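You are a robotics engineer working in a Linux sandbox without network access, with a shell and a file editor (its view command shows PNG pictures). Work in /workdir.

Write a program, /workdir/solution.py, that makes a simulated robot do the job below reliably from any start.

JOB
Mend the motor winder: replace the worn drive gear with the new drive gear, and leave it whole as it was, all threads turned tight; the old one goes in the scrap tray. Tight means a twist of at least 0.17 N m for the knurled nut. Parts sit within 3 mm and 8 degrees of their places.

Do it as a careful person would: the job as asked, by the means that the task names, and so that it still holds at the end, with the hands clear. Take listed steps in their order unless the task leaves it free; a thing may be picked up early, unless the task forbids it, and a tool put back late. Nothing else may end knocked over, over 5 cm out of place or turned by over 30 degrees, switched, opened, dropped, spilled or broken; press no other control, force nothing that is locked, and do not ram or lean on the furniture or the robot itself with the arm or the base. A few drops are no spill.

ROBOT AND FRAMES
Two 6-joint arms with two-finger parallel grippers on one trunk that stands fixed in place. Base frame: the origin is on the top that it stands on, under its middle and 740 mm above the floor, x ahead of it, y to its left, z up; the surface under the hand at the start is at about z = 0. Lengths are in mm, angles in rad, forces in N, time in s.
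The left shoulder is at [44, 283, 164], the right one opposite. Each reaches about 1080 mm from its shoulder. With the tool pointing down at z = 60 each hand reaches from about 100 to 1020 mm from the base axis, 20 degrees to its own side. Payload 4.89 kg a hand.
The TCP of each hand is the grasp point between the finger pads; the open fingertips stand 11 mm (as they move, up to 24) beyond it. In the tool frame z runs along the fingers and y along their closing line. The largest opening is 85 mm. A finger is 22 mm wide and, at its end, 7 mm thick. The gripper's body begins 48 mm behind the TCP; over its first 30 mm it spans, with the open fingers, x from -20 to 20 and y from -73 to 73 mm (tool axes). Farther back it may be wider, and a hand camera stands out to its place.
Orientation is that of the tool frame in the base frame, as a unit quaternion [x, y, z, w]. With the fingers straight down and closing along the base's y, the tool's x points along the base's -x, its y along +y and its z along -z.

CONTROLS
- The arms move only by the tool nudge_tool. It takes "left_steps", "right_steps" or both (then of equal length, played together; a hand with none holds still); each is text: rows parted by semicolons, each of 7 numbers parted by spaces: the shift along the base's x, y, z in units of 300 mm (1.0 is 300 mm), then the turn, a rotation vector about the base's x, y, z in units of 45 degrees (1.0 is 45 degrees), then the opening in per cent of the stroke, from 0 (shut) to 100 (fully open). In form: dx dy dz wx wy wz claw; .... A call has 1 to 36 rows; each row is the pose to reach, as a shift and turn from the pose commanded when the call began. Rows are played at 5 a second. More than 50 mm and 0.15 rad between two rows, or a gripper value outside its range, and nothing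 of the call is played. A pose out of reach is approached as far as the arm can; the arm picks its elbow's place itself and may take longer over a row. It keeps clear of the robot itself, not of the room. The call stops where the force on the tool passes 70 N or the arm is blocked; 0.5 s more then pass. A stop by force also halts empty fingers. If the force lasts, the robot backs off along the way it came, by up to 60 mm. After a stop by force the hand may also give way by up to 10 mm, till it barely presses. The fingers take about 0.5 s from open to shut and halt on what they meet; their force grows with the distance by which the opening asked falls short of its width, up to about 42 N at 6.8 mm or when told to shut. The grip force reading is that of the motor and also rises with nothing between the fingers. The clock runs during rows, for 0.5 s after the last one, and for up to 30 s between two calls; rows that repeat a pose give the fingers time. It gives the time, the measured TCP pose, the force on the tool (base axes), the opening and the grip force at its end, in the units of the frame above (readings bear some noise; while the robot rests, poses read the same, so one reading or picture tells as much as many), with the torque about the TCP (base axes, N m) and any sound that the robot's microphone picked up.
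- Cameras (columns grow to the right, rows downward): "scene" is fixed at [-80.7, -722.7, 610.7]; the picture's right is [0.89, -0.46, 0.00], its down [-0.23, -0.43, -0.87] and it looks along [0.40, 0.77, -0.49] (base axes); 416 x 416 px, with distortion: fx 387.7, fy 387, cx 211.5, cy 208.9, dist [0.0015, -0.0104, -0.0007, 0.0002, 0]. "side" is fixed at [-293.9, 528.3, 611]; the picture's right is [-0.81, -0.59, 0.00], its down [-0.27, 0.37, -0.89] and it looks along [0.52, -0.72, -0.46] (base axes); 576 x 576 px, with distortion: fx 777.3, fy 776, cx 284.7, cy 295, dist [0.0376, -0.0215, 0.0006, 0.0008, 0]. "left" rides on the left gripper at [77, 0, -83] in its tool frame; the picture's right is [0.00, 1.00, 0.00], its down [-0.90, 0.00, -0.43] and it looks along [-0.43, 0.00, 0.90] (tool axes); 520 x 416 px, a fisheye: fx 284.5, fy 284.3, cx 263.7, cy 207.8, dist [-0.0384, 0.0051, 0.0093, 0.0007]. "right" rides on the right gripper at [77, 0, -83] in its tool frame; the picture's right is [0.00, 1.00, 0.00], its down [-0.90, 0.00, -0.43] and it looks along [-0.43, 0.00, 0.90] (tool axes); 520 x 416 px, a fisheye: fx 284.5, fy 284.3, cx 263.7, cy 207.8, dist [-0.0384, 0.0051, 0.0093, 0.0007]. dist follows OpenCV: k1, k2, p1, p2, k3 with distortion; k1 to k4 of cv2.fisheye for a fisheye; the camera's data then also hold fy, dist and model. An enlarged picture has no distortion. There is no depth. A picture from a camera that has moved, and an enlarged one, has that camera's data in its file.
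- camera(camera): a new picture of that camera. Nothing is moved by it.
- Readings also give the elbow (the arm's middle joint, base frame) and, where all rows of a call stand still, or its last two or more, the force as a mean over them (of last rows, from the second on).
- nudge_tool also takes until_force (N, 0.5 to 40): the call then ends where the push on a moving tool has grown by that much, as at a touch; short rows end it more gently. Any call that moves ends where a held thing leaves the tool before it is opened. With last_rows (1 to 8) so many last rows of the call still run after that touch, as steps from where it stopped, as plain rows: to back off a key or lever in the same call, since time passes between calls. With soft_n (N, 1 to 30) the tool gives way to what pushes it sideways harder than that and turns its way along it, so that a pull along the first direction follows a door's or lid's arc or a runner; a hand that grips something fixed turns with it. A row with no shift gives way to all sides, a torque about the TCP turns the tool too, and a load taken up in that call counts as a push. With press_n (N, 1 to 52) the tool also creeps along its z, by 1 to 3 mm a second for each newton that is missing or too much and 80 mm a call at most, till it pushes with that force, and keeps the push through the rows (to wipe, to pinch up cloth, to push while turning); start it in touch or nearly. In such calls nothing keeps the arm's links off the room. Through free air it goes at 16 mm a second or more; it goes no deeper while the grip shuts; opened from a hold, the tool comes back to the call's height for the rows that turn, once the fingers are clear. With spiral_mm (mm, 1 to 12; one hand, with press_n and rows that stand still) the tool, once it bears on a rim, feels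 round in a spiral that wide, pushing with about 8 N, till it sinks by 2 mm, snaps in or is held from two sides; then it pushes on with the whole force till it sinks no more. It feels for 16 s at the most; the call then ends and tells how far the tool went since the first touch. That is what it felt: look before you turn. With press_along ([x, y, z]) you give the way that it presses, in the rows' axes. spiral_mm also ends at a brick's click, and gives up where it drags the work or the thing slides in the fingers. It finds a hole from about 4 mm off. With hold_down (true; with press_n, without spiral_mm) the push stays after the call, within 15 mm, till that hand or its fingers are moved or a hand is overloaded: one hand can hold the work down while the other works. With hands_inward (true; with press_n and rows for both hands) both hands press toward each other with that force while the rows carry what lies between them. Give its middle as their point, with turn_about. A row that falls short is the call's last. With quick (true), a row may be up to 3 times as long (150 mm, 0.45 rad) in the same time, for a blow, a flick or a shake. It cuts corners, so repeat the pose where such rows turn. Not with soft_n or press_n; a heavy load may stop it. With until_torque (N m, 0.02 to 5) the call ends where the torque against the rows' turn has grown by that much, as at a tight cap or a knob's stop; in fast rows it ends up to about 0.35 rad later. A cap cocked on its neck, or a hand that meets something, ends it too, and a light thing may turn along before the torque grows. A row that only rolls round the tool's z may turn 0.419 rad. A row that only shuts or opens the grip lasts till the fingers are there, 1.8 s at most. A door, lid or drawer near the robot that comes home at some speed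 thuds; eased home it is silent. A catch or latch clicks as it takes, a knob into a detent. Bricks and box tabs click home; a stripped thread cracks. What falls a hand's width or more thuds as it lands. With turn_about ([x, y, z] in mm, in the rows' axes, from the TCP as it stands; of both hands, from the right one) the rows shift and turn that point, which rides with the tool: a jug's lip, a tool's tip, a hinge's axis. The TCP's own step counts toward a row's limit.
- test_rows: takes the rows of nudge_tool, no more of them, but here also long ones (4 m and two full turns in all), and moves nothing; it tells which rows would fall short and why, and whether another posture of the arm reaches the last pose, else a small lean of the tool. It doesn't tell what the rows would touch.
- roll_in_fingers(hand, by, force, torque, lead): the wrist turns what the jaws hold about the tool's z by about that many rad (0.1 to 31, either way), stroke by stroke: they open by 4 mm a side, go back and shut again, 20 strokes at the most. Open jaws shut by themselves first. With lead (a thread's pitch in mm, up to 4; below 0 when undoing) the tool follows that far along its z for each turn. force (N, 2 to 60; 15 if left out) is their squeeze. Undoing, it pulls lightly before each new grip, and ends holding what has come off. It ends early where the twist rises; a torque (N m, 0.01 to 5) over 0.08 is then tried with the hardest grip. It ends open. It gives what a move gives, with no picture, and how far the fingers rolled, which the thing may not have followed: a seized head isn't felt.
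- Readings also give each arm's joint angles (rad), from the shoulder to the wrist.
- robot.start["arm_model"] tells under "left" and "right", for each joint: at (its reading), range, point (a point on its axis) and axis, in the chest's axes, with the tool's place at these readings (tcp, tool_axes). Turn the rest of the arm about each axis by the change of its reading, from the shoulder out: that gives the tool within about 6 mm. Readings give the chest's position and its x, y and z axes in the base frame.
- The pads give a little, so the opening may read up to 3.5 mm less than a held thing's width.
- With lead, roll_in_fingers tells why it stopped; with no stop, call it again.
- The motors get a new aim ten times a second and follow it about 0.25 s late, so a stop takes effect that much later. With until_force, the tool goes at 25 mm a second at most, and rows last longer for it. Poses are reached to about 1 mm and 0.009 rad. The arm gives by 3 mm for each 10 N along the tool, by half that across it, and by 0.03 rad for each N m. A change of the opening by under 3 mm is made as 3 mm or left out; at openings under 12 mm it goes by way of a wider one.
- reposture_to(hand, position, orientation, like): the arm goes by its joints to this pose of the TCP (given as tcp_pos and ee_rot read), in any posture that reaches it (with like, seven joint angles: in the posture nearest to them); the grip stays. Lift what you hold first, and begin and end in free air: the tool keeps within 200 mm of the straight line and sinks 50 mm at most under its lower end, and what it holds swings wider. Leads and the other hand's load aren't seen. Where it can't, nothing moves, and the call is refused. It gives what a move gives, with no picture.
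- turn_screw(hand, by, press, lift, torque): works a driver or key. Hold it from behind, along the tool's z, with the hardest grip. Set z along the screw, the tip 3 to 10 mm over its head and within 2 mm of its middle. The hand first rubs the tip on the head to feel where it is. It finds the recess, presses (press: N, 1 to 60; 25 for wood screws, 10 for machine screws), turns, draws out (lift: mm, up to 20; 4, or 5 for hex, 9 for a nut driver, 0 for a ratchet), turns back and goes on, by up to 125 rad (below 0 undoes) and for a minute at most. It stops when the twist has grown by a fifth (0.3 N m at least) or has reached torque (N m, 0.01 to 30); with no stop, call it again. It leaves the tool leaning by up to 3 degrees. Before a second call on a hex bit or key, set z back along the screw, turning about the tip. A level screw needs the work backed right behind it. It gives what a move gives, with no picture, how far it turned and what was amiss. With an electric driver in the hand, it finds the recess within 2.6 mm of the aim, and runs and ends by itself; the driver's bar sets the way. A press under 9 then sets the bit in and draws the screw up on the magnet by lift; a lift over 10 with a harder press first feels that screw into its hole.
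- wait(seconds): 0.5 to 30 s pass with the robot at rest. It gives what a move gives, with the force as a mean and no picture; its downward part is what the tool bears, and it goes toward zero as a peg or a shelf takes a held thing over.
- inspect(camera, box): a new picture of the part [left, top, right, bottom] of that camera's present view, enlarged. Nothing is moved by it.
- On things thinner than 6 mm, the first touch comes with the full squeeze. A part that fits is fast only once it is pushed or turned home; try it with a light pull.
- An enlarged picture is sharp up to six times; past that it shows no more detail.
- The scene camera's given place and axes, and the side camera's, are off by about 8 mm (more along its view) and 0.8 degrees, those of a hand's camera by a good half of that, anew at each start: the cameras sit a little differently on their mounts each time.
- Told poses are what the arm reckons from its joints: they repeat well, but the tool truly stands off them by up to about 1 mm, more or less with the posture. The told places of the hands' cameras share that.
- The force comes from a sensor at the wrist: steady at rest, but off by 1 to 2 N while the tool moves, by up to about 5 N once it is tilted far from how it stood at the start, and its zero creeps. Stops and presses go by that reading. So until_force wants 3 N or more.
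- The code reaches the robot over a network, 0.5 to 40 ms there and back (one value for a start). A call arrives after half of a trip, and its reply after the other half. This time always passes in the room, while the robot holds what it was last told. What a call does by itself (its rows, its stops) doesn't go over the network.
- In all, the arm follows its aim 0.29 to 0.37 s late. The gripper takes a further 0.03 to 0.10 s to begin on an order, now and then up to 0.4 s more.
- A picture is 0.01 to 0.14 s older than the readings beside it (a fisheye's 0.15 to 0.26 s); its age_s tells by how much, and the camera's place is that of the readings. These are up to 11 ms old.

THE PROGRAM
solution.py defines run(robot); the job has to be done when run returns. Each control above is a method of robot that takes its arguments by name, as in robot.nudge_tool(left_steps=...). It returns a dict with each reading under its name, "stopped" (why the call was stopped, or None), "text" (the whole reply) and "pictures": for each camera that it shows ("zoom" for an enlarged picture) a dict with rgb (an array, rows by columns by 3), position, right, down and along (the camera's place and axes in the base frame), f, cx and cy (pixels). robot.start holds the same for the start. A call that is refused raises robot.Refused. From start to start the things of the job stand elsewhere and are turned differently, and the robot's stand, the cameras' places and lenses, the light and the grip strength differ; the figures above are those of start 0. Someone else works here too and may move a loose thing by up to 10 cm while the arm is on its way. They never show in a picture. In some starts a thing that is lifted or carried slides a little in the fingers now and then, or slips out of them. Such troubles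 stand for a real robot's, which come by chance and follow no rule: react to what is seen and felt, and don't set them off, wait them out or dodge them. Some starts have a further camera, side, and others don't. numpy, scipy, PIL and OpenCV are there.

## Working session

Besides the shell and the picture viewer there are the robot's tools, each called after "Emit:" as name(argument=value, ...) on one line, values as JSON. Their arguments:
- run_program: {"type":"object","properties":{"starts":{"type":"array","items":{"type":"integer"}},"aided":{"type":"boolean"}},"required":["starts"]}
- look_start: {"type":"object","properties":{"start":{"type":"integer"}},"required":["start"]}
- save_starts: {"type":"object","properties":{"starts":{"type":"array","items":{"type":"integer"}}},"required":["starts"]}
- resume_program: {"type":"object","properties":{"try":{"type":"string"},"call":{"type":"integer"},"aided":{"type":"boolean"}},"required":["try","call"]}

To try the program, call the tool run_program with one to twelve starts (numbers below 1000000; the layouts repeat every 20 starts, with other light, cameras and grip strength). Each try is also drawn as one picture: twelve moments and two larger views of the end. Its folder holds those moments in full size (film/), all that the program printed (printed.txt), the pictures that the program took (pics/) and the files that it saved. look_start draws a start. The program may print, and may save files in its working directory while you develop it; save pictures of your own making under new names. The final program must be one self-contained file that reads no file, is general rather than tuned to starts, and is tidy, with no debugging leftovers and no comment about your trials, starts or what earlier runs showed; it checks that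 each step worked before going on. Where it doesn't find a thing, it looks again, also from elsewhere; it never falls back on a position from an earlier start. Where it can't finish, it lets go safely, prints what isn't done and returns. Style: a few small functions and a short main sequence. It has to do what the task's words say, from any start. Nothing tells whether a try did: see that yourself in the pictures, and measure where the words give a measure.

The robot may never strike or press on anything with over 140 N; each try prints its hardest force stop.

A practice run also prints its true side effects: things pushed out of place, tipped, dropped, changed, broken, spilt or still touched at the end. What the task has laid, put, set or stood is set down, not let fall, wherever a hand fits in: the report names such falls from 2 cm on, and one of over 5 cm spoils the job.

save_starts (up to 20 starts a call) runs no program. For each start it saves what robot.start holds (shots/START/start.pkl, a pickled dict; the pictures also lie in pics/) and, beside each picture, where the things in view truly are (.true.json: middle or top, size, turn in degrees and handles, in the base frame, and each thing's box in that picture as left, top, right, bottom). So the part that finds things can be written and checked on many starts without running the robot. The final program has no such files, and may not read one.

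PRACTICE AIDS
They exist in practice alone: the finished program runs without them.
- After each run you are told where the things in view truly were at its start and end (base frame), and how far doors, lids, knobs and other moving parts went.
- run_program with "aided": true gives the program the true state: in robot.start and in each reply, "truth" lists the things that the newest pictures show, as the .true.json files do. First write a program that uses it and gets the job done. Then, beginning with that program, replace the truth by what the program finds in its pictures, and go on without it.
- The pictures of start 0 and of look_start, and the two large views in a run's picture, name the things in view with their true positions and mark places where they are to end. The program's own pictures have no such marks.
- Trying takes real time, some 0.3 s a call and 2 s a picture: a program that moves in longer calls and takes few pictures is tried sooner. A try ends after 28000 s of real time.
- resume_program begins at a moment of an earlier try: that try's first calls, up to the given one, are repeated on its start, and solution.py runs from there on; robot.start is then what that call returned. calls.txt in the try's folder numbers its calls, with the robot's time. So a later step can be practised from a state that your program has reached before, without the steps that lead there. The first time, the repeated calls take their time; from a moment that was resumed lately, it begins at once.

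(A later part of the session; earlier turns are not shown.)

```bash
cd /workdir && cat dev.py geo.py fitw.py fitp.py mont.py
```

```text
import numpy as np, cv2, json, glob, pickle
from scipy.spatial.transform import Rotation as Rot
from scipy.optimize import least_squares
def load(f):
    p=json.load(open(f[:-4]+'.json')); p={k:(np.array(v) if isinstance(v,list) else v) for k,v in p.items()}
    p['rgb']=cv2.imread(f)[...,::-1].copy(); p['file']=f; return p
def cam(p,m):
    A=np.array([p['right'],p['down'],p['along']]); return Rot.from_rotvec(m[3:]).as_matrix()@A, p['position']+m[:3]@A
def proj(p,m,P):
    A,e=cam(p,m); c=(np.atleast_2d(P)-e)@A.T; return p['f']*c[:,:2]/c[:,2:]+[p['cx'],p['cy']]
def back(p,m,uv,z):
    A,e=cam(p,m); uv=np.atleast_2d(uv); d=np.c_[(uv-[p['cx'],p['cy']])/p['f'],np.ones(len(uv))]@A; return e+d*((z-e[2])/d[:,2])[:,None]
def ortho(p,m,c,z,half,res):
    xs=np.arange(half[0],-half[0]-1e-6,-res)+c[0]; ys=np.arange(half[1],-half[1]-1e-6,-res)+c[1]
    X,Y=np.meshgrid(xs,ys,indexing='ij'); uv=proj(p,m,np.c_[X.ravel(),Y.ravel(),np.full(X.size,z)]).reshape(*X.shape,2).astype(np.float32)
    return cv2.remap(p['rgb'],uv[...,0],uv[...,1],cv2.INTER_CUBIC)
from dev import *
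def box(hx,hy,x=0,y=0): return np.array([[hx,hy],[-hx,hy],[-hx,-hy],[hx,-hy]])+[x,y]
def ring(r,x=0,y=0,n=24,ph=0):
    a=ph+np.arange(n)*2*np.pi/n; return np.c_[x+r*np.cos(a),y+r*np.sin(a)]
class Shape:
    def __init__(s,solids,loops,ns=None,step=2.0):
        s.solids=solids; P=[];T=[];s.ns=[];s.id=[]
        for i,(poly,z) in enumerate(loops):
            for j,(a,b) in enumerate(zip(poly,np.roll(poly,-1,0))):
                L=np.linalg.norm(b-a); n=ns[len(s.ns)] if ns else max(1,int(L/step)); s.ns.append(n)
                for f in (np.arange(n)+.5)/n: P.append([*(a+f*(b-a)),z]);T.append([*((b-a)/L),0]); s.id.append(i)
        s.P=np.array(P);s.T=np.array(T); s.id=np.array(s.id)
def hidden(P,eye,solids,m=0.25):
    h=np.zeros(len(P),bool); d=eye-P
    for poly,z0,z1 in solids:
        e=np.roll(poly,-1,0)-poly; n=np.c_[e[:,1],-e[:,0]]/np.linalg.norm(e,axis=1)[:,None]
        N=np.r_[np.c_[n,np.zeros(len(n))],[[0,0,1],[0,0,-1]]]; c=np.r_[(n*poly).sum(1),z1,-z0]-m
        num=c-P@N.T; den=d@N.T; den[np.abs(den)<1e-9]=1e-9; t=num/den
        h|=np.maximum(np.where(den<0,t,0).max(1),0)<np.minimum(np.where(den>0,t,1).min(1),1)
    return h
def tf(pose,P): return Rot.from_rotvec(pose[3:]).apply(P)+pose[:3]
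def find_edges(p,m,shape,pose,k,mask=None):
    if 'im' not in p: p['im']=cv2.GaussianBlur(p['rgb'].astype(np.float32),(0,0),0.8)
    A,e=cam(p,m); R=Rot.from_rotvec(pose[3:])
    vis=~hidden(shape.P,R.inv().apply(e-pose[:3]),shape.solids)
    uv=proj(p,m,tf(pose,shape.P)); t=proj(p,m,tf(pose,shape.P+.1*shape.T))-uv; n=np.c_[t[:,1],-t[:,0]]/np.linalg.norm(t,axis=1)[:,None]
    vis&=(uv>k+3).all(1)&(uv<520-k-3).all(1)
    if mask is not None: vis&=mask(uv)
    idx=np.where(vis)[0]; uv=uv[idx];n=n[idx]
    ts=np.arange(-k-2,k+3); g=(uv[:,None]+ts[None,:,None]*n[:,None]).astype(np.float32)
    prof=cv2.remap(p['im'],g[...,0],g[...,1],cv2.INTER_LINEAR); G=np.linalg.norm(prof[:,2:]-prof[:,:-2],axis=2)/2
    c=G[:,1:-1]; peak=(c>=G[:,:-2])&(c>=G[:,2:]); sc=np.where(peak,np.sqrt(c)*np.exp(-.5*(ts[2:-2]/(0.7*k+.5))**2),0)
    j=sc.argmax(1); r=np.arange(len(j)); a,b,cc=G[r,j],G[r,j+1],G[r,j+2]
    off=ts[2:-2][j]+0.5*(a-cc)/np.minimum(a-2*b+cc,-1e-6); w=np.where(sc[r,j]>0,np.clip((b-1.5)/6,0,1),0); off=np.where(w>0,off,0)
    return idx,uv+off[:,None]*n,n,w
def overlay(p,m,shape,pose,S=2,k=3):
    im=cv2.resize(p['rgb'],None,fx=S,fy=S,interpolation=cv2.INTER_CUBIC)
    idx,q,n,w=find_edges(p,m,shape,pose,k); uv=proj(p,m,tf(pose,shape.P[idx])); r=np.abs(((uv-q)*n).sum(1))
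    for u,rr,ww in zip(uv,r,w): cv2.circle(im,tuple(np.round((u+.5)*S-.5).astype(int).tolist()),1,(0,255,0) if rr<.7 and ww>.2 else (255,0,255),-1)
    return im
def grid(ims,cols,out='m1.png'):
    while len(ims)%cols: ims.append(0*ims[0])
    cv2.imwrite(out,np.vstack([np.hstack(ims[i:i+cols]) for i in range(0,len(ims),cols)])[...,::-1])
from geo import *
D0=dict(bx=35,by=91,bz=4.6,dx=28.2,dy=83,dz=45.3,db=41,sx=28,sy=83.5,sr=3.5,sz=5.5,cx=17,cy=82,cz=71,cb=66,nr=12.5,nz=84,ny=72,hr=3.3)
def winder(d,ns=None,full=True):
    base,deck,cov=box(d['bx'],d['by']),box(d['dx'],d['dy']),box(d['cx'],d['cy'])
    solids=[(base,0,d['bz']),(deck,d['db'],d['dz']),(box(22,4,0,70),0,42),(box(22,4,0,-70),0,42),(ring(26,0,10),46,54),(ring(8,0,72),45,66),(ring(8,0,-72),45,66),(ring(5,0,72),45,84),(ring(5,0,-72),45,84)]
    loops=[(base,0),(base,d['bz']),(deck,d['db']),(deck,d['dz'])]+[(ring(d['sr'],i*d['sx'],j*d['sy'],12),d['sz']) for i in(1,-1) for j in (1,-1)]
    nuts=[ring(d['nr'],0,j*d['ny'],12) for j in(1,-1)]
    if full:
        solids+=[(cov,d['cb'],d['cz']),(box(13,14,0,18),71,86),(ring(26,0,-22),55,64),(box(41,12,-5,-22),87,121)]+[(n,71,d['nz']) for n in nuts]
        loops+=[(cov,d['cb']),(cov,d['cz'])]+[(n,z) for n in nuts for z in (d['cz'],d['nz'])]+[(ring(d['hr'],0,j*d['ny'],12),d['nz']) for j in(1,-1)]
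    return Shape(solids,loops,ns)
def mask(uv): return uv[:,1]<335
if __name__=='__main__':
    pics=[(load('runs/007_start4/pics/%s_zoom.png'%n),True) for n in('003','006','008','010')]+[(load('runs/008_start4/pics/%s_zoom.png'%n),False) for n in('218','220','222','225')]
    names=[n for n in D0 if n not in('ny','cz')]; x=np.r_[4.2,6.9,-1.6,-.0074,-.002,-.002,251.2,59.7,0,0,[D0[n] for n in names]]
    ns={f:winder(D0,None,f).ns for f in(0,1)}
    def shp(x,f): return winder({**D0,**dict(zip(names,x[10:]))},ns[f],f)
    pose=lambda x:np.array([x[6],x[7],x[8],0,0,x[9]])
    for k in (6,4,3,2,2):
        E=[find_edges(p,x[:6],shp(x,f),pose(x),k,mask) for p,f in pics]
        def res(x):
            S={f:shp(x,f) for f in(0,1)}
            return np.concatenate([w*((proj(p,x[:6],tf(pose(x),S[f].P[i]))-q)*n).sum(1) for (p,f),(i,q,n,w) in zip(pics,E)]+[[x[9]*3000]])
        s=least_squares(res,x,loss='cauchy',f_scale=.25*k,x_scale='jac',max_nfev=8); x=s.x
        print(k,x[:10].round(4),np.median(np.abs(s.fun)))
    print(dict(zip(names,x[10:].round(2).tolist()))); np.save('m4.npy',x[:10])
    grid([overlay(p,x[:6],shp(x,f),pose(x),S=2)[:760] for p,f in [pics[i] for i in (0,1,4,7)]],2)
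from geo import *
import sys
m=np.load('m4.npy')[:6]
L=lambda f:load('runs/%s_zoom.png'%f.replace('/','_start4/pics/'))
def pfit(build,D0,groups,free,ks=(6,4,3,2,2),ymax=335):
    ns=build(D0,None).ns; names=free
    x=np.r_[[D0[n] for n in names],np.concatenate([g[1] for g in groups])]; x0=x.copy(); N=len(names)
    pics=[(L(f),i) for i,g in enumerate(groups) for f in g[0]]
    shp=lambda x:build({**D0,**dict(zip(names,x))},ns)
    pose=lambda x,i:np.array([*x[N+4*i:N+4*i+3],0,0,x[N+4*i+3]])
    for k in ks:
        S=shp(x); E=[find_edges(p,m,S,pose(x,i),k,lambda uv:uv[:,1]<ymax) for p,i in pics]
        def res(x):
            S=shp(x)
            return np.concatenate([w*((proj(p,m,tf(pose(x,g),S.P[i]))-q)*n).sum(1) for (p,g),(i,q,n,w) in zip(pics,E)]+[(x-x0)[:N]*.15,(x-x0)[N+2::4]*3])
        s=least_squares(res,x,loss='cauchy',f_scale=.25*k,x_scale='jac',max_nfev=8); x=s.x
    print(dict(zip(names,x[:N].round(2).tolist()))); print(x[N:].reshape(-1,4).round(3).tolist(),np.median(np.abs(s.fun)))
    out=[]
    for p,i in pics:
        im=overlay(p,m,shp(x),pose(x,i),S=3); uv=proj(p,m,tf(pose(x,i),shp(x).P))*3; c=(uv.min(0)+uv.max(0))/2; h=np.ptp(uv,axis=0).max()/2+20
        out.append(cv2.resize(cv2.getRectSubPix(im,(int(2*h),int(2*h)),tuple(c.tolist())),(480,480),interpolation=cv2.INTER_AREA))
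    return out
def crank(d,ns):
    arm=np.array([[d['cx'],d['w0']+d['cx']*d['sl']/10],[d['hx'],d['w0']+d['hx']*d['sl']/10],[d['hx'],-d['w0']-d['hx']*d['sl']/10],[d['cx'],-d['w0']-d['cx']*d['sl']/10]])
    solids=[(arm,0,d['az']),(ring(d['cr'],d['cx']),0,d['cs']),(ring(d['hr'],d['hx']),0,d['hs']),(ring(d['ct'],d['cx']),0,d['cz']),(ring(d['ht'],d['hx']),0,d['hz'])]
    loops=[(arm,0),(arm,d['az']),(box(d['sq'],d['sq']),d['az']),(ring(d['cr'],d['cx']),d['cs']),(ring(d['hr'],d['hx']),d['hs']),(ring(d['ct'],d['cx']),d['cz']),(ring(d['ht'],d['hx']),d['hz'])]
    return Shape(solids,loops,ns,1.2)
def teeth(d):
    a=d['ph']/10+np.arange(32)[:,None]*np.pi/16; r=np.array([22.2,d['rp'],d['rt'],d['rt'],d['rp'],22.2]); w=np.array([-d['w0'],-d['w1'],-d['w2'],d['w2'],d['w1'],d['w0']])
    a=a+w/r; return np.c_[(r*np.cos(a)).ravel(),(r*np.sin(a)).ravel()]
def gear(d,ns):
    sq=box(d['sq'],d['sq'])
    return Shape([(ring(22),0,d['dz']),(ring(d['hr']),0,d['hz']),(sq,0,d['tz'])],[(teeth(d),d['dz']),(ring(d['hr']),d['hz']),(sq,d['tz']),(sq,d['hz'])],ns,1.5)
def cover(d,ns):
    pl=box(17,82); c=box(d['kx'],d['ky'],0,d['k0'])
    return Shape([(pl,0,d['z']),(c,0,d['kz'])],[(pl,0),(pl,d['z']),(c,d['z']),(c,d['kz']),(ring(d['r1'],0,d['y1']),d['z']),(ring(d['r2'],0,d['y2'],16),d['z']),(ring(d['r2'],0,-d['y2'],16),d['z'])],ns)
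def nut(d,ns):
    o=ring(d['r'],n=12); return Shape([(o,d['b'],d['z'])],[(o,d['b']),(o,d['z']),(ring(d['h'],n=12),d['z'])],ns,1.2)
if __name__=='__main__':
  ims=[]
  D=dict(cx=23.5,hx=-35.8,w0=10,sl=.75,az=10,cr=10.7,cs=19,hr=8.7,hs=27,ct=8.7,cz=22,ht=5.7,hz=32,sq=4.7)
  ims+=pfit(crank,D,[(['007/003','007/006','007/008','007/010'],[251.3,37.9,88.5,0]),(['007/025','007/027'],[369.2,139.8,0.3,0])],[k for k in D if k!='hz'])
  D=dict(ph=0,rp=24,rt=25.5,w0=1.4,w1=1.1,w2=.5,sq=4.4,dz=8,hr=7,hz=33,tz=43)
  ims+=pfit(gear,D,[(['008/230'],[361.5,8,.3,np.radians(39)]),(['008/238'],[251.8,38,93.4,0])],[k for k in D if k not in('tz',)],ks=(4,3,2,2),ymax=330)
  D=dict(kx=12,ky=13,k0=20,kz=19,z=5,r1=7.4,y1=-21.5,r2=3.6,y2=72)
  ims+=pfit(cover,D,[(['008/192','008/195'],[149.2,42,0.3,0]),(['008/175'],[251.3,59.9,66.5,0])],list(D))
  D=dict(r=12.5,b=4,z=13,h=3.3)
  ims+=pfit(nut,D,[(['007/099','007/102'],[249.3,-111,0.3,np.radians(46)]),(['007/003','007/008'],[251.3,-12.1,71.5,0])],list(D))
  grid(ims,4)
import sys,cv2,numpy as np,glob,os
# mont.py out cols size [rot] files...
out=sys.argv[1]; cols=int(sys.argv[2]); S=int(sys.argv[3]); fs=sys.argv[4:]
rot=False
if fs[0]=='rot': rot=True; fs=fs[1:]
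ims=[]
for f in fs:
    im=cv2.imread(f)
    if rot: im=im[::-1,::-1]
    k=S/max(im.shape[:2]); im=cv2.resize(im,None,fx=k,fy=k,interpolation=cv2.INTER_CUBIC if k>1 else cv2.INTER_AREA)
    c=np.zeros((S,S,3),np.uint8); c[:im.shape[0],:im.shape[1]]=im[:S,:S]
    p=f.split('/')
    cv2.putText(c,(p[1][:14]+' ' if len(p)>2 else '')+os.path.basename(f)[:-4],(4,16),0,0.5,(0,200,0),1); ims.append(c)
while len(ims)%cols: ims.append(np.zeros((S,S,3),np.uint8))
cv2.imwrite(out,np.vstack([np.hstack(ims[i:i+cols]) for i in range(0,len(ims),cols)]))
```

```bash
cd /workdir && cat tab.py && python tab.py; ls runs/006_start1 runs/006_start1/pics; ls shots/0 pics | head -40; cat runs/008_start4/log.txt | cut -c1-260 | tail -50
```

```text
import pickle,json,glob
for s in range(20):
    d=pickle.load(open(f'shots/{s}/start.pkl','rb'))
    th={}
    for f in glob.glob(f'shots/{s}/pics/*.true.json'):
        for t in json.load(open(f))['things']:
            th[(t['name'],tuple(t.get('centre',t.get('top'))))]=t
    print('==',s,[c for c in ('scene','side','left','right') if c in d],d['left_tcp_pos'],d['right_tcp_pos'],d['chest position'],list(d.keys())[-6:])
    others=set()
    for (n,c),t in sorted(th.items()):
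        if any(k in n for k in('gear','winder','knurled','scrap')): print('   ',n,c,t['size'],t['yaw'],t.get('foot_top_z'),{k:v for k,v in t.items() if k not in('name','centre','top','size','yaw','foot_top_z','box','tilt')})
        else: others.add(n)
    print('   others',others)
== 0 [] [510.3, 234.1, 393.4] [482.4, -285.6, 345.4] [0.1, 0.0, 164.0] ['right_joint angles', 'right_elbow', 'chest position', 'chest axes', 'pictures', 'arm_model']
    double gear (202.0, -30.0, 56.0) [51.0, 51.0, 17.0] -90.0 [47.0, 64.0] {}
    knurled nut (202.0, -112.0, 77.0) [25.0, 25.0, 13.0] -90.0 [71.0, 84.0] {}
    knurled nut (202.0, 32.0, 77.0) [25.0, 25.0, 13.0] -90.0 [71.0, 84.0] {}
    new drive gear (255.0, -190.0, 22.0) [51.0, 51.0, 43.0] -25.0 [0.0, 43.0] {}
    scrap tray (325.0, 65.0, 4.0) [100.0, 90.0] 82.0 None {}
    winder cover (202.0, -40.0, 76.0) [164.0, 34.0, 19.0] -90.0 [66.0, 85.0] {}
    winder crank (197.0, -62.0, 104.0) [79.0, 22.0, 32.0] 180.0 [88.0, 120.0] {}
    winder leaflet (553.0, -70.0, 133.0) [420.0, 193.0, 265.0] -90.0 [0.0, 265.0] {}
    worn drive gear (202.0, -62.0, 77.0) [51.0, 51.0, 43.0] -90.0 [55.0, 98.0] {}
   others {'root rib', 'clamp bar', 'wing rib'}
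== 1 [] [527.5, 190.7, 332.3] [450.4, -151.3, 402.0] [-0.2, -0.1, 164.1] ['right_joint angles', 'right_elbow', 'chest position', 'chest axes', 'pictures', 'arm_model']
    double gear (202.0, -30.0, 56.0) [51.0, 51.0, 17.0] -90.0 [47.0, 64.0] {}
    knurled nut (202.0, -112.0, 77.0) [25.0, 25.0, 13.0] -90.0 [71.0, 84.0] {}
    knurled nut (202.0, 32.0, 77.0) [25.0, 25.0, 13.0] -90.0 [71.0, 84.0] {}
    new drive gear (231.0, -249.0, 22.0) [51.0, 51.0, 43.0] 123.0 [0.0, 43.0] {}
    scrap tray (125.0, 157.0, 4.0) [100.0, 90.0] -69.0 None {}
    winder cover (202.0, -40.0, 76.0) [164.0, 34.0, 19.0] -90.0 [66.0, 85.0] {}
    winder crank (197.0, -62.0, 104.0) [79.0, 22.0, 32.0] 180.0 [88.0, 120.0] {}
    winder leaflet (465.0, 26.0, 133.0) [420.0, 193.0, 265.0] -94.0 [0.0, 265.0] {}
    worn drive gear (202.0, -62.0, 77.0) [51.0, 51.0, 43.0] -90.0 [55.0, 98.0] {}
   others {'clamp bar'}
== 2 [] [450.5, 506.7, 343.3] [387.5, 28.2, 366.5] [0.0, 0.1, 164.0] ['right_joint angles', 'right_elbow', 'chest position', 'chest axes', 'pictures', 'arm_model']
    double gear (252.0, 70.0, 56.0) [51.0, 51.0, 17.0] -90.0 [47.0, 64.0] {}
    knurled nut (252.0, -12.0, 77.0) [25.0, 25.0, 13.0] -90.0 [71.0, 84.0] {}
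    knurled nut (252.0, 132.0, 77.0) [25.0, 25.0, 13.0] -90.0 [71.0, 84.0] {}
    new drive gear (240.0, -112.0, 22.0) [51.0, 51.0, 43.0] 83.0 [0.0, 43.0] {}
    scrap tray (192.0, 254.0, 4.0) [100.0, 90.0] -75.0 None {}
    winder cover (252.0, 60.0, 76.0) [164.0, 34.0, 19.0] -90.0 [66.0, 85.0] {}
    winder crank (247.0, 38.0, 104.0) [79.0, 22.0, 32.0] 180.0 [88.0, 120.0] {}
    winder leaflet (528.0, 97.0, 133.0) [420.0, 193.0, 265.0] -83.0 [0.0, 265.0] {}
    worn drive gear (252.0, 38.0, 77.0) [51.0, 51.0, 43.0] -90.0 [55.0, 98.0] {}
   others {'wing rib'}
== 3 [] [499.0, 256.5, 358.7] [465.0, -91.5, 360.1] [-0.1, 0.2, 163.9] ['right_joint angles', 'right_elbow', 'chest position', 'chest axes', 'pictures', 'arm_model']
    double gear (252.0, 20.0, 56.0) [51.0, 51.0, 17.0] -90.0 [47.0, 64.0] {}
    knurled nut (252.0, -62.0, 77.0) [25.0, 25.0, 13.0] -90.0 [71.0, 84.0] {}
    knurled nut (252.0, 82.0, 77.0) [25.0, 25.0, 13.0] -90.0 [71.0, 84.0] {}
    new drive gear (216.0, -168.0, 22.0) [51.0, 51.0, 43.0] -17.0 [0.0, 43.0] {}
    scrap tray (369.0, 87.0, 4.0) [100.0, 90.0] 143.0 None {}
    scrap tray (369.0, 87.0, 15.0) [110.0, 100.0, 30.0] 143.0 [0.0, 30.0] {}
    winder cover (252.0, 10.0, 76.0) [164.0, 34.0, 19.0] -90.0 [66.0, 85.0] {}
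    winder crank (247.0, -12.0, 104.0) [79.0, 22.0, 32.0] 180.0 [88.0, 120.0] {}
    winder leaflet (584.0, 12.0, 133.0) [420.0, 193.0, 265.0] -93.0 [0.0, 265.0] {}
    worn drive gear (252.0, -12.0, 77.0) [51.0, 51.0, 43.0] -90.0 [55.0, 98.0] {}
   others {'root rib', 'clamp bar', 'wing rib'}
== 4 [] [443.5, 416.7, 381.9] [561.3, -1.7, 321.6] [0.1, 0.1, 163.8] ['right_joint angles', 'right_elbow', 'chest position', 'chest axes', 'pictures', 'arm_model']
    double gear (252.0, 70.0, 56.0) [51.0, 51.0, 17.0] -90.0 [47.0, 64.0] {}
    knurled nut (252.0, -12.0, 77.0) [25.0, 25.0, 13.0] -90.0 [71.0, 84.0] {}
    knurled nut (252.0, 132.0, 77.0) [25.0, 25.0, 13.0] -90.0 [71.0, 84.0] {}
    new drive gear (362.0, 8.0, 22.0) [51.0, 51.0, 43.0] 39.0 [0.0, 43.0] {}
    scrap tray (290.0, 279.0, 4.0) [100.0, 90.0] -155.0 None {}
    scrap tray (290.0, 279.0, 15.0) [110.0, 100.0, 30.0] -155.0 [0.0, 30.0] {}
    winder cover (252.0, 60.0, 76.0) [164.0, 34.0, 19.0] -90.0 [66.0, 85.0] {}
    winder crank (247.0, 38.0, 104.0) [79.0, 22.0, 32.0] 180.0 [88.0, 120.0] {}
    winder leaflet (581.0, 66.0, 133.0) [420.0, 193.0, 265.0] -87.0 [0.0, 265.0] {}
    worn drive gear (252.0, 38.0, 77.0) [51.0, 51.0, 43.0] -90.0 [55.0, 98.0] {}
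   others {'winding hook', 'clamp bar'}
== 5 [] [533.5, 174.8, 302.6] [512.9, -227.2, 330.0] [0.0, -0.1, 164.1] ['right_elbow', 'chest position', 'chest axes', 'head pan, tilt', 'pictures', 'arm_model']
    double gear (202.0, -30.0, 56.0) [51.0, 51.0, 17.0] -90.0 [47.0, 64.0] {}
    knurled nut (202.0, -112.0, 77.0) [25.0, 25.0, 13.0] -90.0 [71.0, 84.0] {}
    knurled nut (202.0, 32.0, 77.0) [25.0, 25.0, 13.0] -90.0 [71.0, 84.0] {}
    new drive gear (361.0, -200.0, 22.0) [51.0, 51.0, 43.0] 74.0 [0.0, 43.0] {}
    scrap tray (130.0, 104.0, 4.0) [100.0, 90.0] -117.0 None {}
    winder cover (202.0, -40.0, 76.0) [164.0, 34.0, 19.0] -90.0 [66.0, 85.0] {}
    winder crank (197.0, -62.0, 104.0) [79.0, 22.0, 32.0] 180.0 [88.0, 120.0] {}
    winder leaflet (493.0, 65.0, 133.0) [420.0, 193.0, 265.0] -94.0 [0.0, 265.0] {}
    worn drive gear (202.0, -62.0, 77.0) [51.0, 51.0, 43.0] -90.0 [55.0, 98.0] {}
   others {'root rib', 'clamp bar', 'wing rib'}
== 6 [] [491.3, 271.2, 379.9] [525.6, -194.9, 323.0] [-0.0, -0.0, 164.0] ['right_joint angles', 'right_elbow', 'chest position', 'chest axes', 'pictures', 'arm_model']
    double gear (202.0, -30.0, 56.0) [51.0, 51.0, 17.0] -90.0 [47.0, 64.0] {}
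    knurled nut (202.0, -112.0, 77.0) [25.0, 25.0, 13.0] -90.0 [71.0, 84.0] {}
    knurled nut (202.0, 32.0, 77.0) [25.0, 25.0, 13.0] -90.0 [71.0, 84.0] {}
    new drive gear (299.0, 51.0, 22.0) [51.0, 51.0, 43.0] -146.0 [0.0, 43.0] {}
    scrap tray (165.0, 161.0, 4.0) [100.0, 90.0] -68.0 None {}
    winder cover (202.0, -40.0, 76.0) [164.0, 34.0, 19.0] -90.0 [66.0, 85.0] {}
    winder crank (197.0, -62.0, 104.0) [79.0, 22.0, 32.0] 180.0 [88.0, 120.0] {}
    winder leaflet (488.0, 52.0, 133.0) [420.0, 193.0, 265.0] -88.0 [0.0, 265.0] {}
    worn drive gear (202.0, -62.0, 77.0) [51.0, 51.0, 43.0] -90.0 [55.0, 98.0] {}
   others {'wing rib', 'clamp bar'}
== 7 [] [577.7, 275.9, 350.0] [496.6, -262.0, 366.0] [0.1, 0.2, 164.0] ['right_elbow', 'chest position', 'chest axes', 'head pan, tilt', 'pictures', 'arm_model']
    double gear (202.0, -30.0, 56.0) [51.0, 51.0, 17.0] -90.0 [47.0, 64.0] {}
    knurled nut (202.0, -112.0, 77.0) [25.0, 25.0, 13.0] -90.0 [71.0, 84.0] {}
    knurled nut (202.0, 32.0, 77.0) [25.0, 25.0, 13.0] -90.0 [71.0, 84.0] {}
    new drive gear (266.0, -208.0, 22.0) [51.0, 51.0, 43.0] -35.0 [0.0, 43.0] {}
    scrap tray (251.0, 133.0, 4.0) [100.0, 90.0] -106.0 None {}
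    winder cover (202.0, -40.0, 76.0) [164.0, 34.0, 19.0] -90.0 [66.0, 85.0] {}
    winder crank (197.0, -62.0, 104.0) [79.0, 22.0, 32.0] 180.0 [88.0, 120.0] {}
    winder leaflet (427.0, 55.0, 133.0) [420.0, 193.0, 265.0] -90.0 [0.0, 265.0] {}
    worn drive gear (202.0, -62.0, 77.0) [51.0, 51.0, 43.0] -90.0 [55.0, 98.0] {}
   others {'root rib', 'clamp bar', 'wing rib'}
== 8 [] [526.8, 191.4, 329.2] [512.4, -227.8, 354.9] [-0.0, 0.1, 164.1] ['right_joint angles', 'right_elbow', 'chest position', 'chest axes', 'pictures', 'arm_model']
    double gear (202.0, -30.0, 56.0) [51.0, 51.0, 17.0] -90.0 [47.0, 64.0] {}
    knurled nut (202.0, -112.0, 77.0) [25.0, 25.0, 13.0] -90.0 [71.0, 84.0] {}
    knurled nut (202.0, 32.0, 77.0) [25.0, 25.0, 13.0] -90.0 [71.0, 84.0] {}
    new drive gear (176.0, -184.0, 22.0) [51.0, 51.0, 43.0] 102.0 [0.0, 43.0] {}
    scrap tray (251.0, 173.0, 4.0) [100.0, 90.0] -129.0 None {}
    scrap tray (251.0, 173.0, 15.0) [110.0, 100.0, 30.0] -129.0 [0.0, 30.0] {}
    winder cover (202.0, -40.0, 76.0) [164.0, 34.0, 19.0] -90.0 [66.0, 85.0] {}
    winder crank (197.0, -62.0, 104.0) [79.0, 22.0, 32.0] 180.0 [88.0, 120.0] {}
    winder leaflet (507.0, 53.0, 133.0) [420.0, 193.0, 265.0] -88.0 [0.0, 265.0] {}
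    worn drive gear (202.0, -62.0, 77.0) [51.0, 51.0, 43.0] -90.0 [55.0, 98.0] {}
   others {'wing rib', 'clamp bar'}
== 9 [] [506.6, 240.8, 342.4] [509.2, -235.7, 320.0] [0.0, 0.0, 164.1] ['right_joint angles', 'right_elbow', 'chest position', 'chest axes', 'pictures', 'arm_model']
    double gear (202.0, -30.0, 56.0) [51.0, 51.0, 17.0] -90.0 [47.0, 64.0] {}
    knurled nut (202.0, -112.0, 77.0) [25.0, 25.0, 13.0] -90.0 [71.0, 84.0] {}
    knurled nut (202.0, 32.0, 77.0) [25.0, 25.0, 13.0] -90.0 [71.0, 84.0] {}
    new drive gear (346.0, 59.0, 22.0) [51.0, 51.0, 43.0] -152.0 [0.0, 43.0] {}
    scrap tray (210.0, 157.0, 4.0) [100.0, 90.0] -38.0 None {}
    winder cover (202.0, -40.0, 76.0) [164.0, 34.0, 19.0] -90.0 [66.0, 85.0] {}
    winder crank (197.0, -62.0, 104.0) [79.0, 22.0, 32.0] 180.0 [88.0, 120.0] {}
    winder leaflet (527.0, 38.0, 133.0) [420.0, 193.0, 265.0] -87.0 [0.0, 265.0] {}
    worn drive gear (202.0, -62.0, 77.0) [51.0, 51.0, 43.0] -90.0 [55.0, 98.0] {}
   others {'root rib', 'clamp bar', 'wing rib'}
== 10 [] [467.3, 462.3, 364.4] [559.6, -38.3, 320.4] [-0.0, 0.1, 164.1] ['right_joint angles', 'right_elbow', 'chest position', 'chest axes', 'pictures', 'arm_model']
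    double gear (252.0, 70.0, 56.0) [51.0, 51.0, 17.0] -90.0 [47.0, 64.0] {}
    knurled nut (252.0, -12.0, 77.0) [25.0, 25.0, 13.0] -90.0 [71.0, 84.0] {}
    knurled nut (252.0, 132.0, 77.0) [25.0, 25.0, 13.0] -90.0 [71.0, 84.0] {}
    new drive gear (221.0, -132.0, 22.0) [51.0, 51.0, 43.0] -168.0 [0.0, 43.0] {}
    scrap tray (297.0, 234.0, 4.0) [100.0, 90.0] 145.0 None {}
    winder cover (252.0, 60.0, 76.0) [164.0, 34.0, 19.0] -90.0 [66.0, 85.0] {}
    winder crank (247.0, 38.0, 104.0) [79.0, 22.0, 32.0] 180.0 [88.0, 120.0] {}
    winder leaflet (510.0, 98.0, 133.0) [420.0, 193.0, 265.0] -96.0 [0.0, 265.0] {}
    worn drive gear (252.0, 38.0, 77.0) [51.0, 51.0, 43.0] -90.0 [55.0, 98.0] {}
   others {'wing rib', 'clamp bar'}
== 11 [] [507.2, 239.4, 398.6] [530.2, -183.9, 372.0] [-0.0, -0.1, 164.2] ['right_joint angles', 'right_elbow', 'chest position', 'chest axes', 'pictures', 'arm_model']
    double gear (202.0, -30.0, 56.0) [51.0, 51.0, 17.0] -90.0 [47.0, 64.0] {}
    knurled nut (202.0, -112.0, 77.0) [25.0, 25.0, 13.0] -90.0 [71.0, 84.0] {}
    knurled nut (202.0, 32.0, 77.0) [25.0, 25.0, 13.0] -90.0 [71.0, 84.0] {}
    new drive gear (110.0, -11.0, 22.0) [51.0, 51.0, 43.0] 138.0 [0.0, 43.0] {}
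    scrap tray (124.0, 154.0, 4.0) [100.0, 90.0] -81.0 None {}
    winder cover (202.0, -40.0, 76.0) [164.0, 34.0, 19.0] -90.0 [66.0, 85.0] {}
    winder crank (197.0, -62.0, 104.0) [79.0, 22.0, 32.0] 180.0 [88.0, 120.0] {}
    winder leaflet (497.0, 81.0, 133.0) [420.0, 193.0, 265.0] -89.0 [0.0, 265.0] {}
    worn drive gear (202.0, -62.0, 77.0) [51.0, 51.0, 43.0] -90.0 [55.0, 98.0] {}
   others {'clamp bar'}
== 12 [] [526.9, 192.9, 311.6] [508.5, -237.3, 328.9] [-0.1, 0.0, 164.2] ['right_joint angles', 'right_elbow', 'chest position', 'chest axes', 'pictures', 'arm_model']
    double gear (202.0, -30.0, 56.0) [51.0, 51.0, 17.0] -90.0 [47.0, 64.0] {}
    knurled nut (202.0, -112.0, 77.0) [25.0, 25.0, 13.0] -90.0 [71.0, 84.0] {}
    knurled nut (202.0, 32.0, 77.0) [25.0, 25.0, 13.0] -90.0 [71.0, 84.0] {}
    new drive gear (79.0, -72.0, 22.0) [51.0, 51.0, 43.0] -157.0 [0.0, 43.0] {}
    scrap tray (143.0, 125.0, 4.0) [100.0, 90.0] -68.0 None {}
    winder cover (202.0, -40.0, 76.0) [164.0, 34.0, 19.0] -90.0 [66.0, 85.0] {}
    winder crank (197.0, -62.0, 104.0) [79.0, 22.0, 32.0] 180.0 [88.0, 120.0] {}
    winder leaflet (468.0, -45.0, 133.0) [420.0, 193.0, 265.0] -95.0 [0.0, 265.0] {}
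    worn drive gear (202.0, -62.0, 77.0) [51.0, 51.0, 43.0] -90.0 [55.0, 98.0] {}
   others {'root rib', 'clamp bar', 'wing rib'}
== 13 [] [555.5, 469.2, 330.7] [470.5, -63.4, 395.4] [-0.2, -0.0, 164.1] ['right_joint angles', 'right_elbow', 'chest position', 'chest axes', 'pictures', 'arm_model']
    double gear (252.0, 70.0, 56.0) [51.0, 51.0, 17.0] -90.0 [47.0, 64.0] {}
    knurled nut (252.0, -12.0, 77.0) [25.0, 25.0, 13.0] -90.0 [71.0, 84.0] {}
    knurled nut (252.0, 132.0, 77.0) [25.0, 25.0, 13.0] -90.0 [71.0, 84.0] {}
    new drive gear (355.0, 223.0, 22.0) [51.0, 51.0, 43.0] -169.0 [0.0, 43.0] {}
    scrap tray (154.0, 146.0, 4.0) [100.0, 90.0] -102.0 None {}
    winder cover (252.0, 60.0, 76.0) [164.0, 34.0, 19.0] -90.0 [66.0, 85.0] {}
    winder crank (247.0, 38.0, 104.0) [79.0, 22.0, 32.0] 180.0 [88.0, 120.0] {}
    winder leaflet (537.0, 68.0, 133.0) [420.0, 193.0, 265.0] -89.0 [0.0, 265.0] {}
    worn drive gear (252.0, 38.0, 77.0) [51.0, 51.0, 43.0] -90.0 [55.0, 98.0] {}
   others {'clamp bar'}
== 14 [] [581.7, 307.0, 311.4] [525.0, -197.4, 397.6] [-0.1, -0.1, 164.0] ['right_elbow', 'chest position', 'chest axes', 'head pan, tilt', 'pictures', 'arm_model']
    double gear (202.0, -30.0, 56.0) [51.0, 51.0, 17.0] -90.0 [47.0, 64.0] {}
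    knurled nut (202.0, -112.0, 77.0) [25.0, 25.0, 13.0] -90.0 [71.0, 84.0] {}
    knurled nut (202.0, 32.0, 77.0) [25.0, 25.0, 13.0] -90.0 [71.0, 84.0] {}
    new drive gear (302.0, 54.0, 22.0) [51.0, 51.0, 43.0] 56.0 [0.0, 43.0] {}
    scrap tray (254.0, 181.0, 4.0) [100.0, 90.0] -69.0 None {}
    winder cover (202.0, -40.0, 76.0) [164.0, 34.0, 19.0] -90.0 [66.0, 85.0] {}
    winder crank (197.0, -62.0, 104.0) [79.0, 22.0, 32.0] 180.0 [88.0, 120.0] {}
    winder leaflet (477.0, -29.0, 133.0) [420.0, 193.0, 265.0] -96.0 [0.0, 265.0] {}
    worn drive gear (202.0, -62.0, 77.0) [51.0, 51.0, 43.0] -90.0 [55.0, 98.0] {}
   others {'clamp bar'}
== 15 [] [498.4, 256.8, 402.5] [492.8, -268.3, 364.1] [0.0, -0.1, 164.1] ['right_joint angles', 'right_elbow', 'chest position', 'chest axes', 'pictures', 'arm_model']
    double gear (252.0, -30.0, 56.0) [51.0, 51.0, 17.0] -90.0 [47.0, 64.0] {}
    knurled nut (252.0, -112.0, 77.0) [25.0, 25.0, 13.0] -90.0 [71.0, 84.0] {}
    knurled nut (252.0, 32.0, 77.0) [25.0, 25.0, 13.0] -90.0 [71.0, 84.0] {}
    new drive gear (334.0, -229.0, 22.0) [51.0, 51.0, 43.0] 173.0 [0.0, 43.0] {}
    scrap tray (290.0, 120.0, 4.0) [100.0, 90.0] -7.0 None {}
    winder cover (252.0, -40.0, 76.0) [164.0, 34.0, 19.0] -90.0 [66.0, 85.0] {}
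    winder crank (247.0, -62.0, 104.0) [79.0, 22.0, 32.0] 180.0 [88.0, 120.0] {}
    winder leaflet (497.0, 19.0, 133.0) [420.0, 193.0, 265.0] -95.0 [0.0, 265.0] {}
    worn drive gear (252.0, -62.0, 77.0) [51.0, 51.0, 43.0] -90.0 [55.0, 98.0] {}
   others {'root rib', 'clamp bar', 'wing rib'}
== 16 [] [512.1, 229.1, 335.2] [524.2, -200.3, 387.4] [-0.0, -0.1, 163.9] ['right_joint angles', 'right_elbow', 'chest position', 'chest axes', 'pictures', 'arm_model']
    double gear (202.0, -30.0, 56.0) [51.0, 51.0, 17.0] -90.0 [47.0, 64.0] {}
    knurled nut (202.0, -112.0, 77.0) [25.0, 25.0, 13.0] -90.0 [71.0, 84.0] {}
    knurled nut (202.0, 32.0, 77.0) [25.0, 25.0, 13.0] -90.0 [71.0, 84.0] {}
    new drive gear (107.0, -25.0, 22.0) [51.0, 51.0, 43.0] 79.0 [0.0, 43.0] {}
    scrap tray (160.0, 123.0, 4.0) [100.0, 90.0] -93.0 None {}
    winder cover (202.0, -40.0, 76.0) [164.0, 34.0, 19.0] -90.0 [66.0, 85.0] {}
    winder crank (197.0, -62.0, 104.0) [79.0, 22.0, 32.0] 180.0 [88.0, 120.0] {}
    winder leaflet (485.0, 13.0, 133.0) [420.0, 193.0, 265.0] -92.0 [0.0, 265.0] {}
    worn drive gear (202.0, -62.0, 77.0) [51.0, 51.0, 43.0] -90.0 [55.0, 98.0] {}
   others {'clamp bar'}
== 17 [] [506.6, 241.5, 358.6] [556.9, -207.0, 347.6] [-0.1, -0.1, 164.0] ['right_joint angles', 'right_elbow', 'chest position', 'chest axes', 'pictures', 'arm_model']
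    double gear (202.0, -30.0, 56.0) [51.0, 51.0, 17.0] -90.0 [47.0, 64.0] {}
    knurled nut (202.0, -112.0, 77.0) [25.0, 25.0, 13.0] -90.0 [71.0, 84.0] {}
    knurled nut (202.0, 32.0, 77.0) [25.0, 25.0, 13.0] -90.0 [71.0, 84.0] {}
    new drive gear (118.0, -240.0, 22.0) [51.0, 51.0, 43.0] 73.0 [0.0, 43.0] {}
    scrap tray (167.0, 181.0, 4.0) [100.0, 90.0] -105.0 None {}
    winder cover (202.0, -40.0, 76.0) [164.0, 34.0, 19.0] -90.0 [66.0, 85.0] {}
    winder crank (197.0, -62.0, 104.0) [79.0, 22.0, 32.0] 180.0 [88.0, 120.0] {}
    winder leaflet (537.0, -99.0, 133.0) [420.0, 193.0, 265.0] -91.0 [0.0, 265.0] {}
    worn drive gear (202.0, -62.0, 77.0) [51.0, 51.0, 43.0] -90.0 [55.0, 98.0] {}
   others {'clamp bar'}
== 18 [] [437.1, 498.8, 388.6] [384.4, 56.3, 393.9] [-0.0, 0.1, 164.1] ['right_joint angles', 'right_elbow', 'chest position', 'chest axes', 'pictures', 'arm_model']
    double gear (252.0, 120.0, 56.0) [51.0, 51.0, 17.0] -90.0 [47.0, 64.0] {}
    knurled nut (252.0, 38.0, 77.0) [25.0, 25.0, 13.0] -90.0 [71.0, 84.0] {}
    knurled nut (252.0, 182.0, 77.0) [25.0, 25.0, 13.0] -90.0 [71.0, 84.0] {}
    new drive gear (115.0, 149.0, 22.0) [51.0, 51.0, 43.0] -73.0 [0.0, 43.0] {}
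    scrap tray (224.0, 267.0, 4.0) [100.0, 90.0] -85.0 None {}
    winder cover (252.0, 110.0, 76.0) [164.0, 34.0, 19.0] -90.0 [66.0, 85.0] {}
    winder crank (247.0, 88.0, 104.0) [79.0, 22.0, 32.0] 180.0 [88.0, 120.0] {}
    winder leaflet (499.0, 164.0, 133.0) [420.0, 193.0, 265.0] -80.0 [0.0, 265.0] {}
    worn drive gear (252.0, 88.0, 77.0) [51.0, 51.0, 43.0] -90.0 [55.0, 98.0] {}
   others set()
== 19 [] [523.4, 202.4, 350.6] [548.6, -262.6, 374.5] [0.2, -0.1, 164.1] ['right_joint angles', 'right_elbow', 'chest position', 'chest axes', 'pictures', 'arm_model']
    double gear (252.0, 20.0, 56.0) [51.0, 51.0, 17.0] -90.0 [47.0, 64.0] {}
    knurled nut (252.0, -62.0, 77.0) [25.0, 25.0, 13.0] -90.0 [71.0, 84.0] {}
    knurled nut (252.0, 82.0, 77.0) [25.0, 25.0, 13.0] -90.0 [71.0, 84.0] {}
    new drive gear (233.0, 174.0, 22.0) [51.0, 51.0, 43.0] -91.0 [0.0, 43.0] {}
    scrap tray (355.0, -121.0, 4.0) [100.0, 90.0] -21.0 None {}
    scrap tray (355.0, -121.0, 15.0) [110.0, 100.0, 30.0] -21.0 [0.0, 30.0] {}
    winder cover (252.0, 10.0, 76.0) [164.0, 34.0, 19.0] -90.0 [66.0, 85.0] {}
    winder crank (247.0, -12.0, 104.0) [79.0, 22.0, 32.0] 180.0 [88.0, 120.0] {}
    winder leaflet (564.0, 76.0, 133.0) [420.0, 193.0, 265.0] -90.0 [0.0, 265.0] {}
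    worn drive gear (252.0, -12.0, 77.0) [51.0, 51.0, 43.0] -90.0 [55.0, 98.0] {}
   others {'root rib', 'clamp bar', 'wing rib'}
runs/006_start1:
calls.txt
film
film.png
log.pkl
pics
printed.txt
solution.py

runs/006_start1/pics:
000_left.json
000_left.png
000_right.json
000_right.png
000_scene.json
000_scene.png
000_side.json
000_side.png
002_right.json
002_right.png
003_zoom.json
003_zoom.png
004_zoom.json
004_zoom.png
014_zoom.json
014_zoom.png
017_zoom.json
017_zoom.png
019_zoom.json
019_zoom.png
pics:

shots/0:
pics
start.pkl
pull t 219.7 p [252.6, 132.6, 104.2] e [0.0, 0.0, -164.6] F [3.0, -2.0, -0.4] T [-0.02, -0.01, 0.01] op 24.9 ff 40.2 stop 
pull t 230.1 p [252.4, 132.8, 104.4] e [0.11, -0.02, -164.71] F [2.9, -2.5, -0.4] T [-0.01, -0.04, 0.0] op 24.4 ff 40.8 stop 
pull t 240.5 p [252.5, 132.6, 104.1] e [0.21, -0.14, -164.71] F [2.7, -2.3, -1.0] T [0.01, -0.05, 0.01] op 23.5 ff 40.9 stop 
up t 241.5 p [251.9, 133.2, 108.9] e [-0.03, -0.23, -164.94] F [0.2, -0.3, 0.2] T [0.05, 0.02, -0.01] op 23.5 ff 40.1 stop 
up t 242.6 p [252.0, 133.3, 117.1] e [-0.03, -0.23, -165.05] F [0.1, -0.1, -0.1] T [0.01, 0.01, 0.0] op 23.5 ff 40.4 stop 
up t 243.6 p [251.7, 133.0, 148.6] e [0.08, -0.24, -165.05] F [0.2, 0.4, -0.1] T [-0.05, 0.04, 0.0] op 23.5 ff 40.2 stop 
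down t 252.6 p [339.5, -89.7, 24.0] e [-0.34, 0.0, 0.23] F [0.2, -0.6, 1.5] T [0.08, 0.06, 0.03] op 23.5 ff 41.0 stop ): the force on the tool changed by as muc
grip t 267.2 p [251.7, 78.0, 97.5] e [0.24, -0.08, 89.84] F [0.0, 0.0, 1.0] T [0.03, 0.02, 0.03] op 24.1 ff 40.5 stop 
up t 268.2 p [251.6, 78.2, 101.0] e [0.24, -0.08, 89.68] F [-0.2, 0.2, -0.8] T [-0.04, -0.01, -0.01] op 24.1 ff 41.1 stop 
up t 269.3 p [251.6, 78.1, 109.1] e [0.24, -0.08, 89.68] F [0.4, -0.1, -0.6] T [0.02, 0.07, -0.02] op 24.1 ff 40.4 stop 
up t 270.3 p [251.7, 77.9, 135.3] e [0.24, -0.08, 89.68] F [0.1, 0.4, -0.5] T [-0.05, 0.01, -0.01] op 24.1 ff 40.7 stop 
   T double gear [252.0, 70.0, 56.0] -90.0 0 [47.0, 64.0]
   T new drive gear [362.0, 8.0, 22.0] 39.0 0 [0.0, 43.0]
   T winder cover [252.0, 60.0, 113.0] -90.0 0 [104.0, 123.0]
   T worn drive gear [252.0, 38.0, 77.0] -90.0 0 [55.0, 98.0]
down t 274.9 p [149.9, 60.4, 31.3] e [0.16, -0.16, 89.68] F [0.2, -0.3, 2.9] T [-0.11, 0.0, 0.04] op 24.1 ff 41.4 stop ): the force on the tool changed by as muc
grip t 284.2 p [252.0, 37.8, 97.0] e [0.11, -0.34, -0.0] F [0.8, -1.1, 1.0] T [0.08, 0.0, 0.03] op 14.0 ff 41.0 stop 
up t 285.2 p [252.1, 37.9, 100.7] e [0.11, -0.23, -0.0] F [0.5, 0.2, 0.0] T [-0.03, 0.04, 0.01] op 14.0 ff 40.6 stop 
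up t 286.2 p [252.2, 37.8, 109.3] e [0.11, -0.23, -0.0] F [0.0, 0.0, -0.2] T [-0.01, 0.0, 0.0] op 14.0 ff 40.9 stop 
up t 287.3 p [252.1, 37.6, 134.8] e [0.11, -0.23, -0.0] F [0.3, -0.4, -0.1] T [0.06, 0.04, 0.01] op 14.0 ff 40.7 stop 
   T double gear [252.0, 70.0, 56.0] -90.0 0 [47.0, 64.0]
   T new drive gear [362.0, 8.0, 22.0] 39.0 0 [0.0, 43.0]
   T worn drive gear [252.0, 38.0, 114.0] -90.0 0 [93.0, 136.0]
SHORT [290. 279.  36.] 0 20.2 0.3
down t 292.1 p [289.8, 279.1, 56.2] e [0.11, -0.23, -0.0] F [0.2, -0.4, 0.2] T [0.05, 0.03, 0.03] op 14.0 ff 40.8 stop 
     ['right hand out of reach, approached as far as the arm can: row 1 (row 1: the arm would meet the other arm; short by 17.0 mm and 0.0 rad)']
grip t 317.9 p [361.6, 7.6, 41.4] e [0.08, 0.22, 39.26] F [0.0, -0.2, 0.5] T [0.03, -0.03, 0.02] op 14.0 ff 40.8 stop 
up t 318.9 p [361.6, 7.7, 45.3] e [0.08, 0.22, 39.26] F [0.3, -0.2, -0.1] T [0.03, 0.04, 0.01] op 14.0 ff 41.1 stop 
up t 319.9 p [361.8, 7.5, 53.7] e [0.08, 0.22, 39.26] F [-0.2, 0.1, -0.3] T [-0.03, -0.01, -0.01] op 14.0 ff 41.2 stop 
up t 321.4 p [362.1, 7.5, 159.7] e [0.08, 0.22, 39.26] F [0.3, -0.4, -0.5] T [0.07, 0.05, 0.0] op 14.0 ff 40.9 stop 
   T double gear [252.0, 70.0, 56.0] -90.0 0 [47.0, 64.0]
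   T new drive gear [253.0, 38.0, 115.0] 0.0 0 [93.0, 136.0]
   T worn drive gear [296.0, 285.0, 26.0] -98.0 0 [4.0, 47.0]
insert t 330.5 p [251.7, 38.1, 96.7] e [0.12, 0.23, 0.23] F [-0.3, -0.5, 1.3] T [0.05, 0.01, 0.03] op 14.0 ff 40.6 stop d): the force on the tool changed by as mu
   T double gear [252.0, 70.0, 56.0] -90.0 0 [47.0, 64.0]
   T new drive gear [252.0, 38.0, 77.0] 0.0 0 [55.0, 98.0]
   T worn drive gear [296.0, 285.0, 26.0] -98.0 0 [4.0, 47.0]
```

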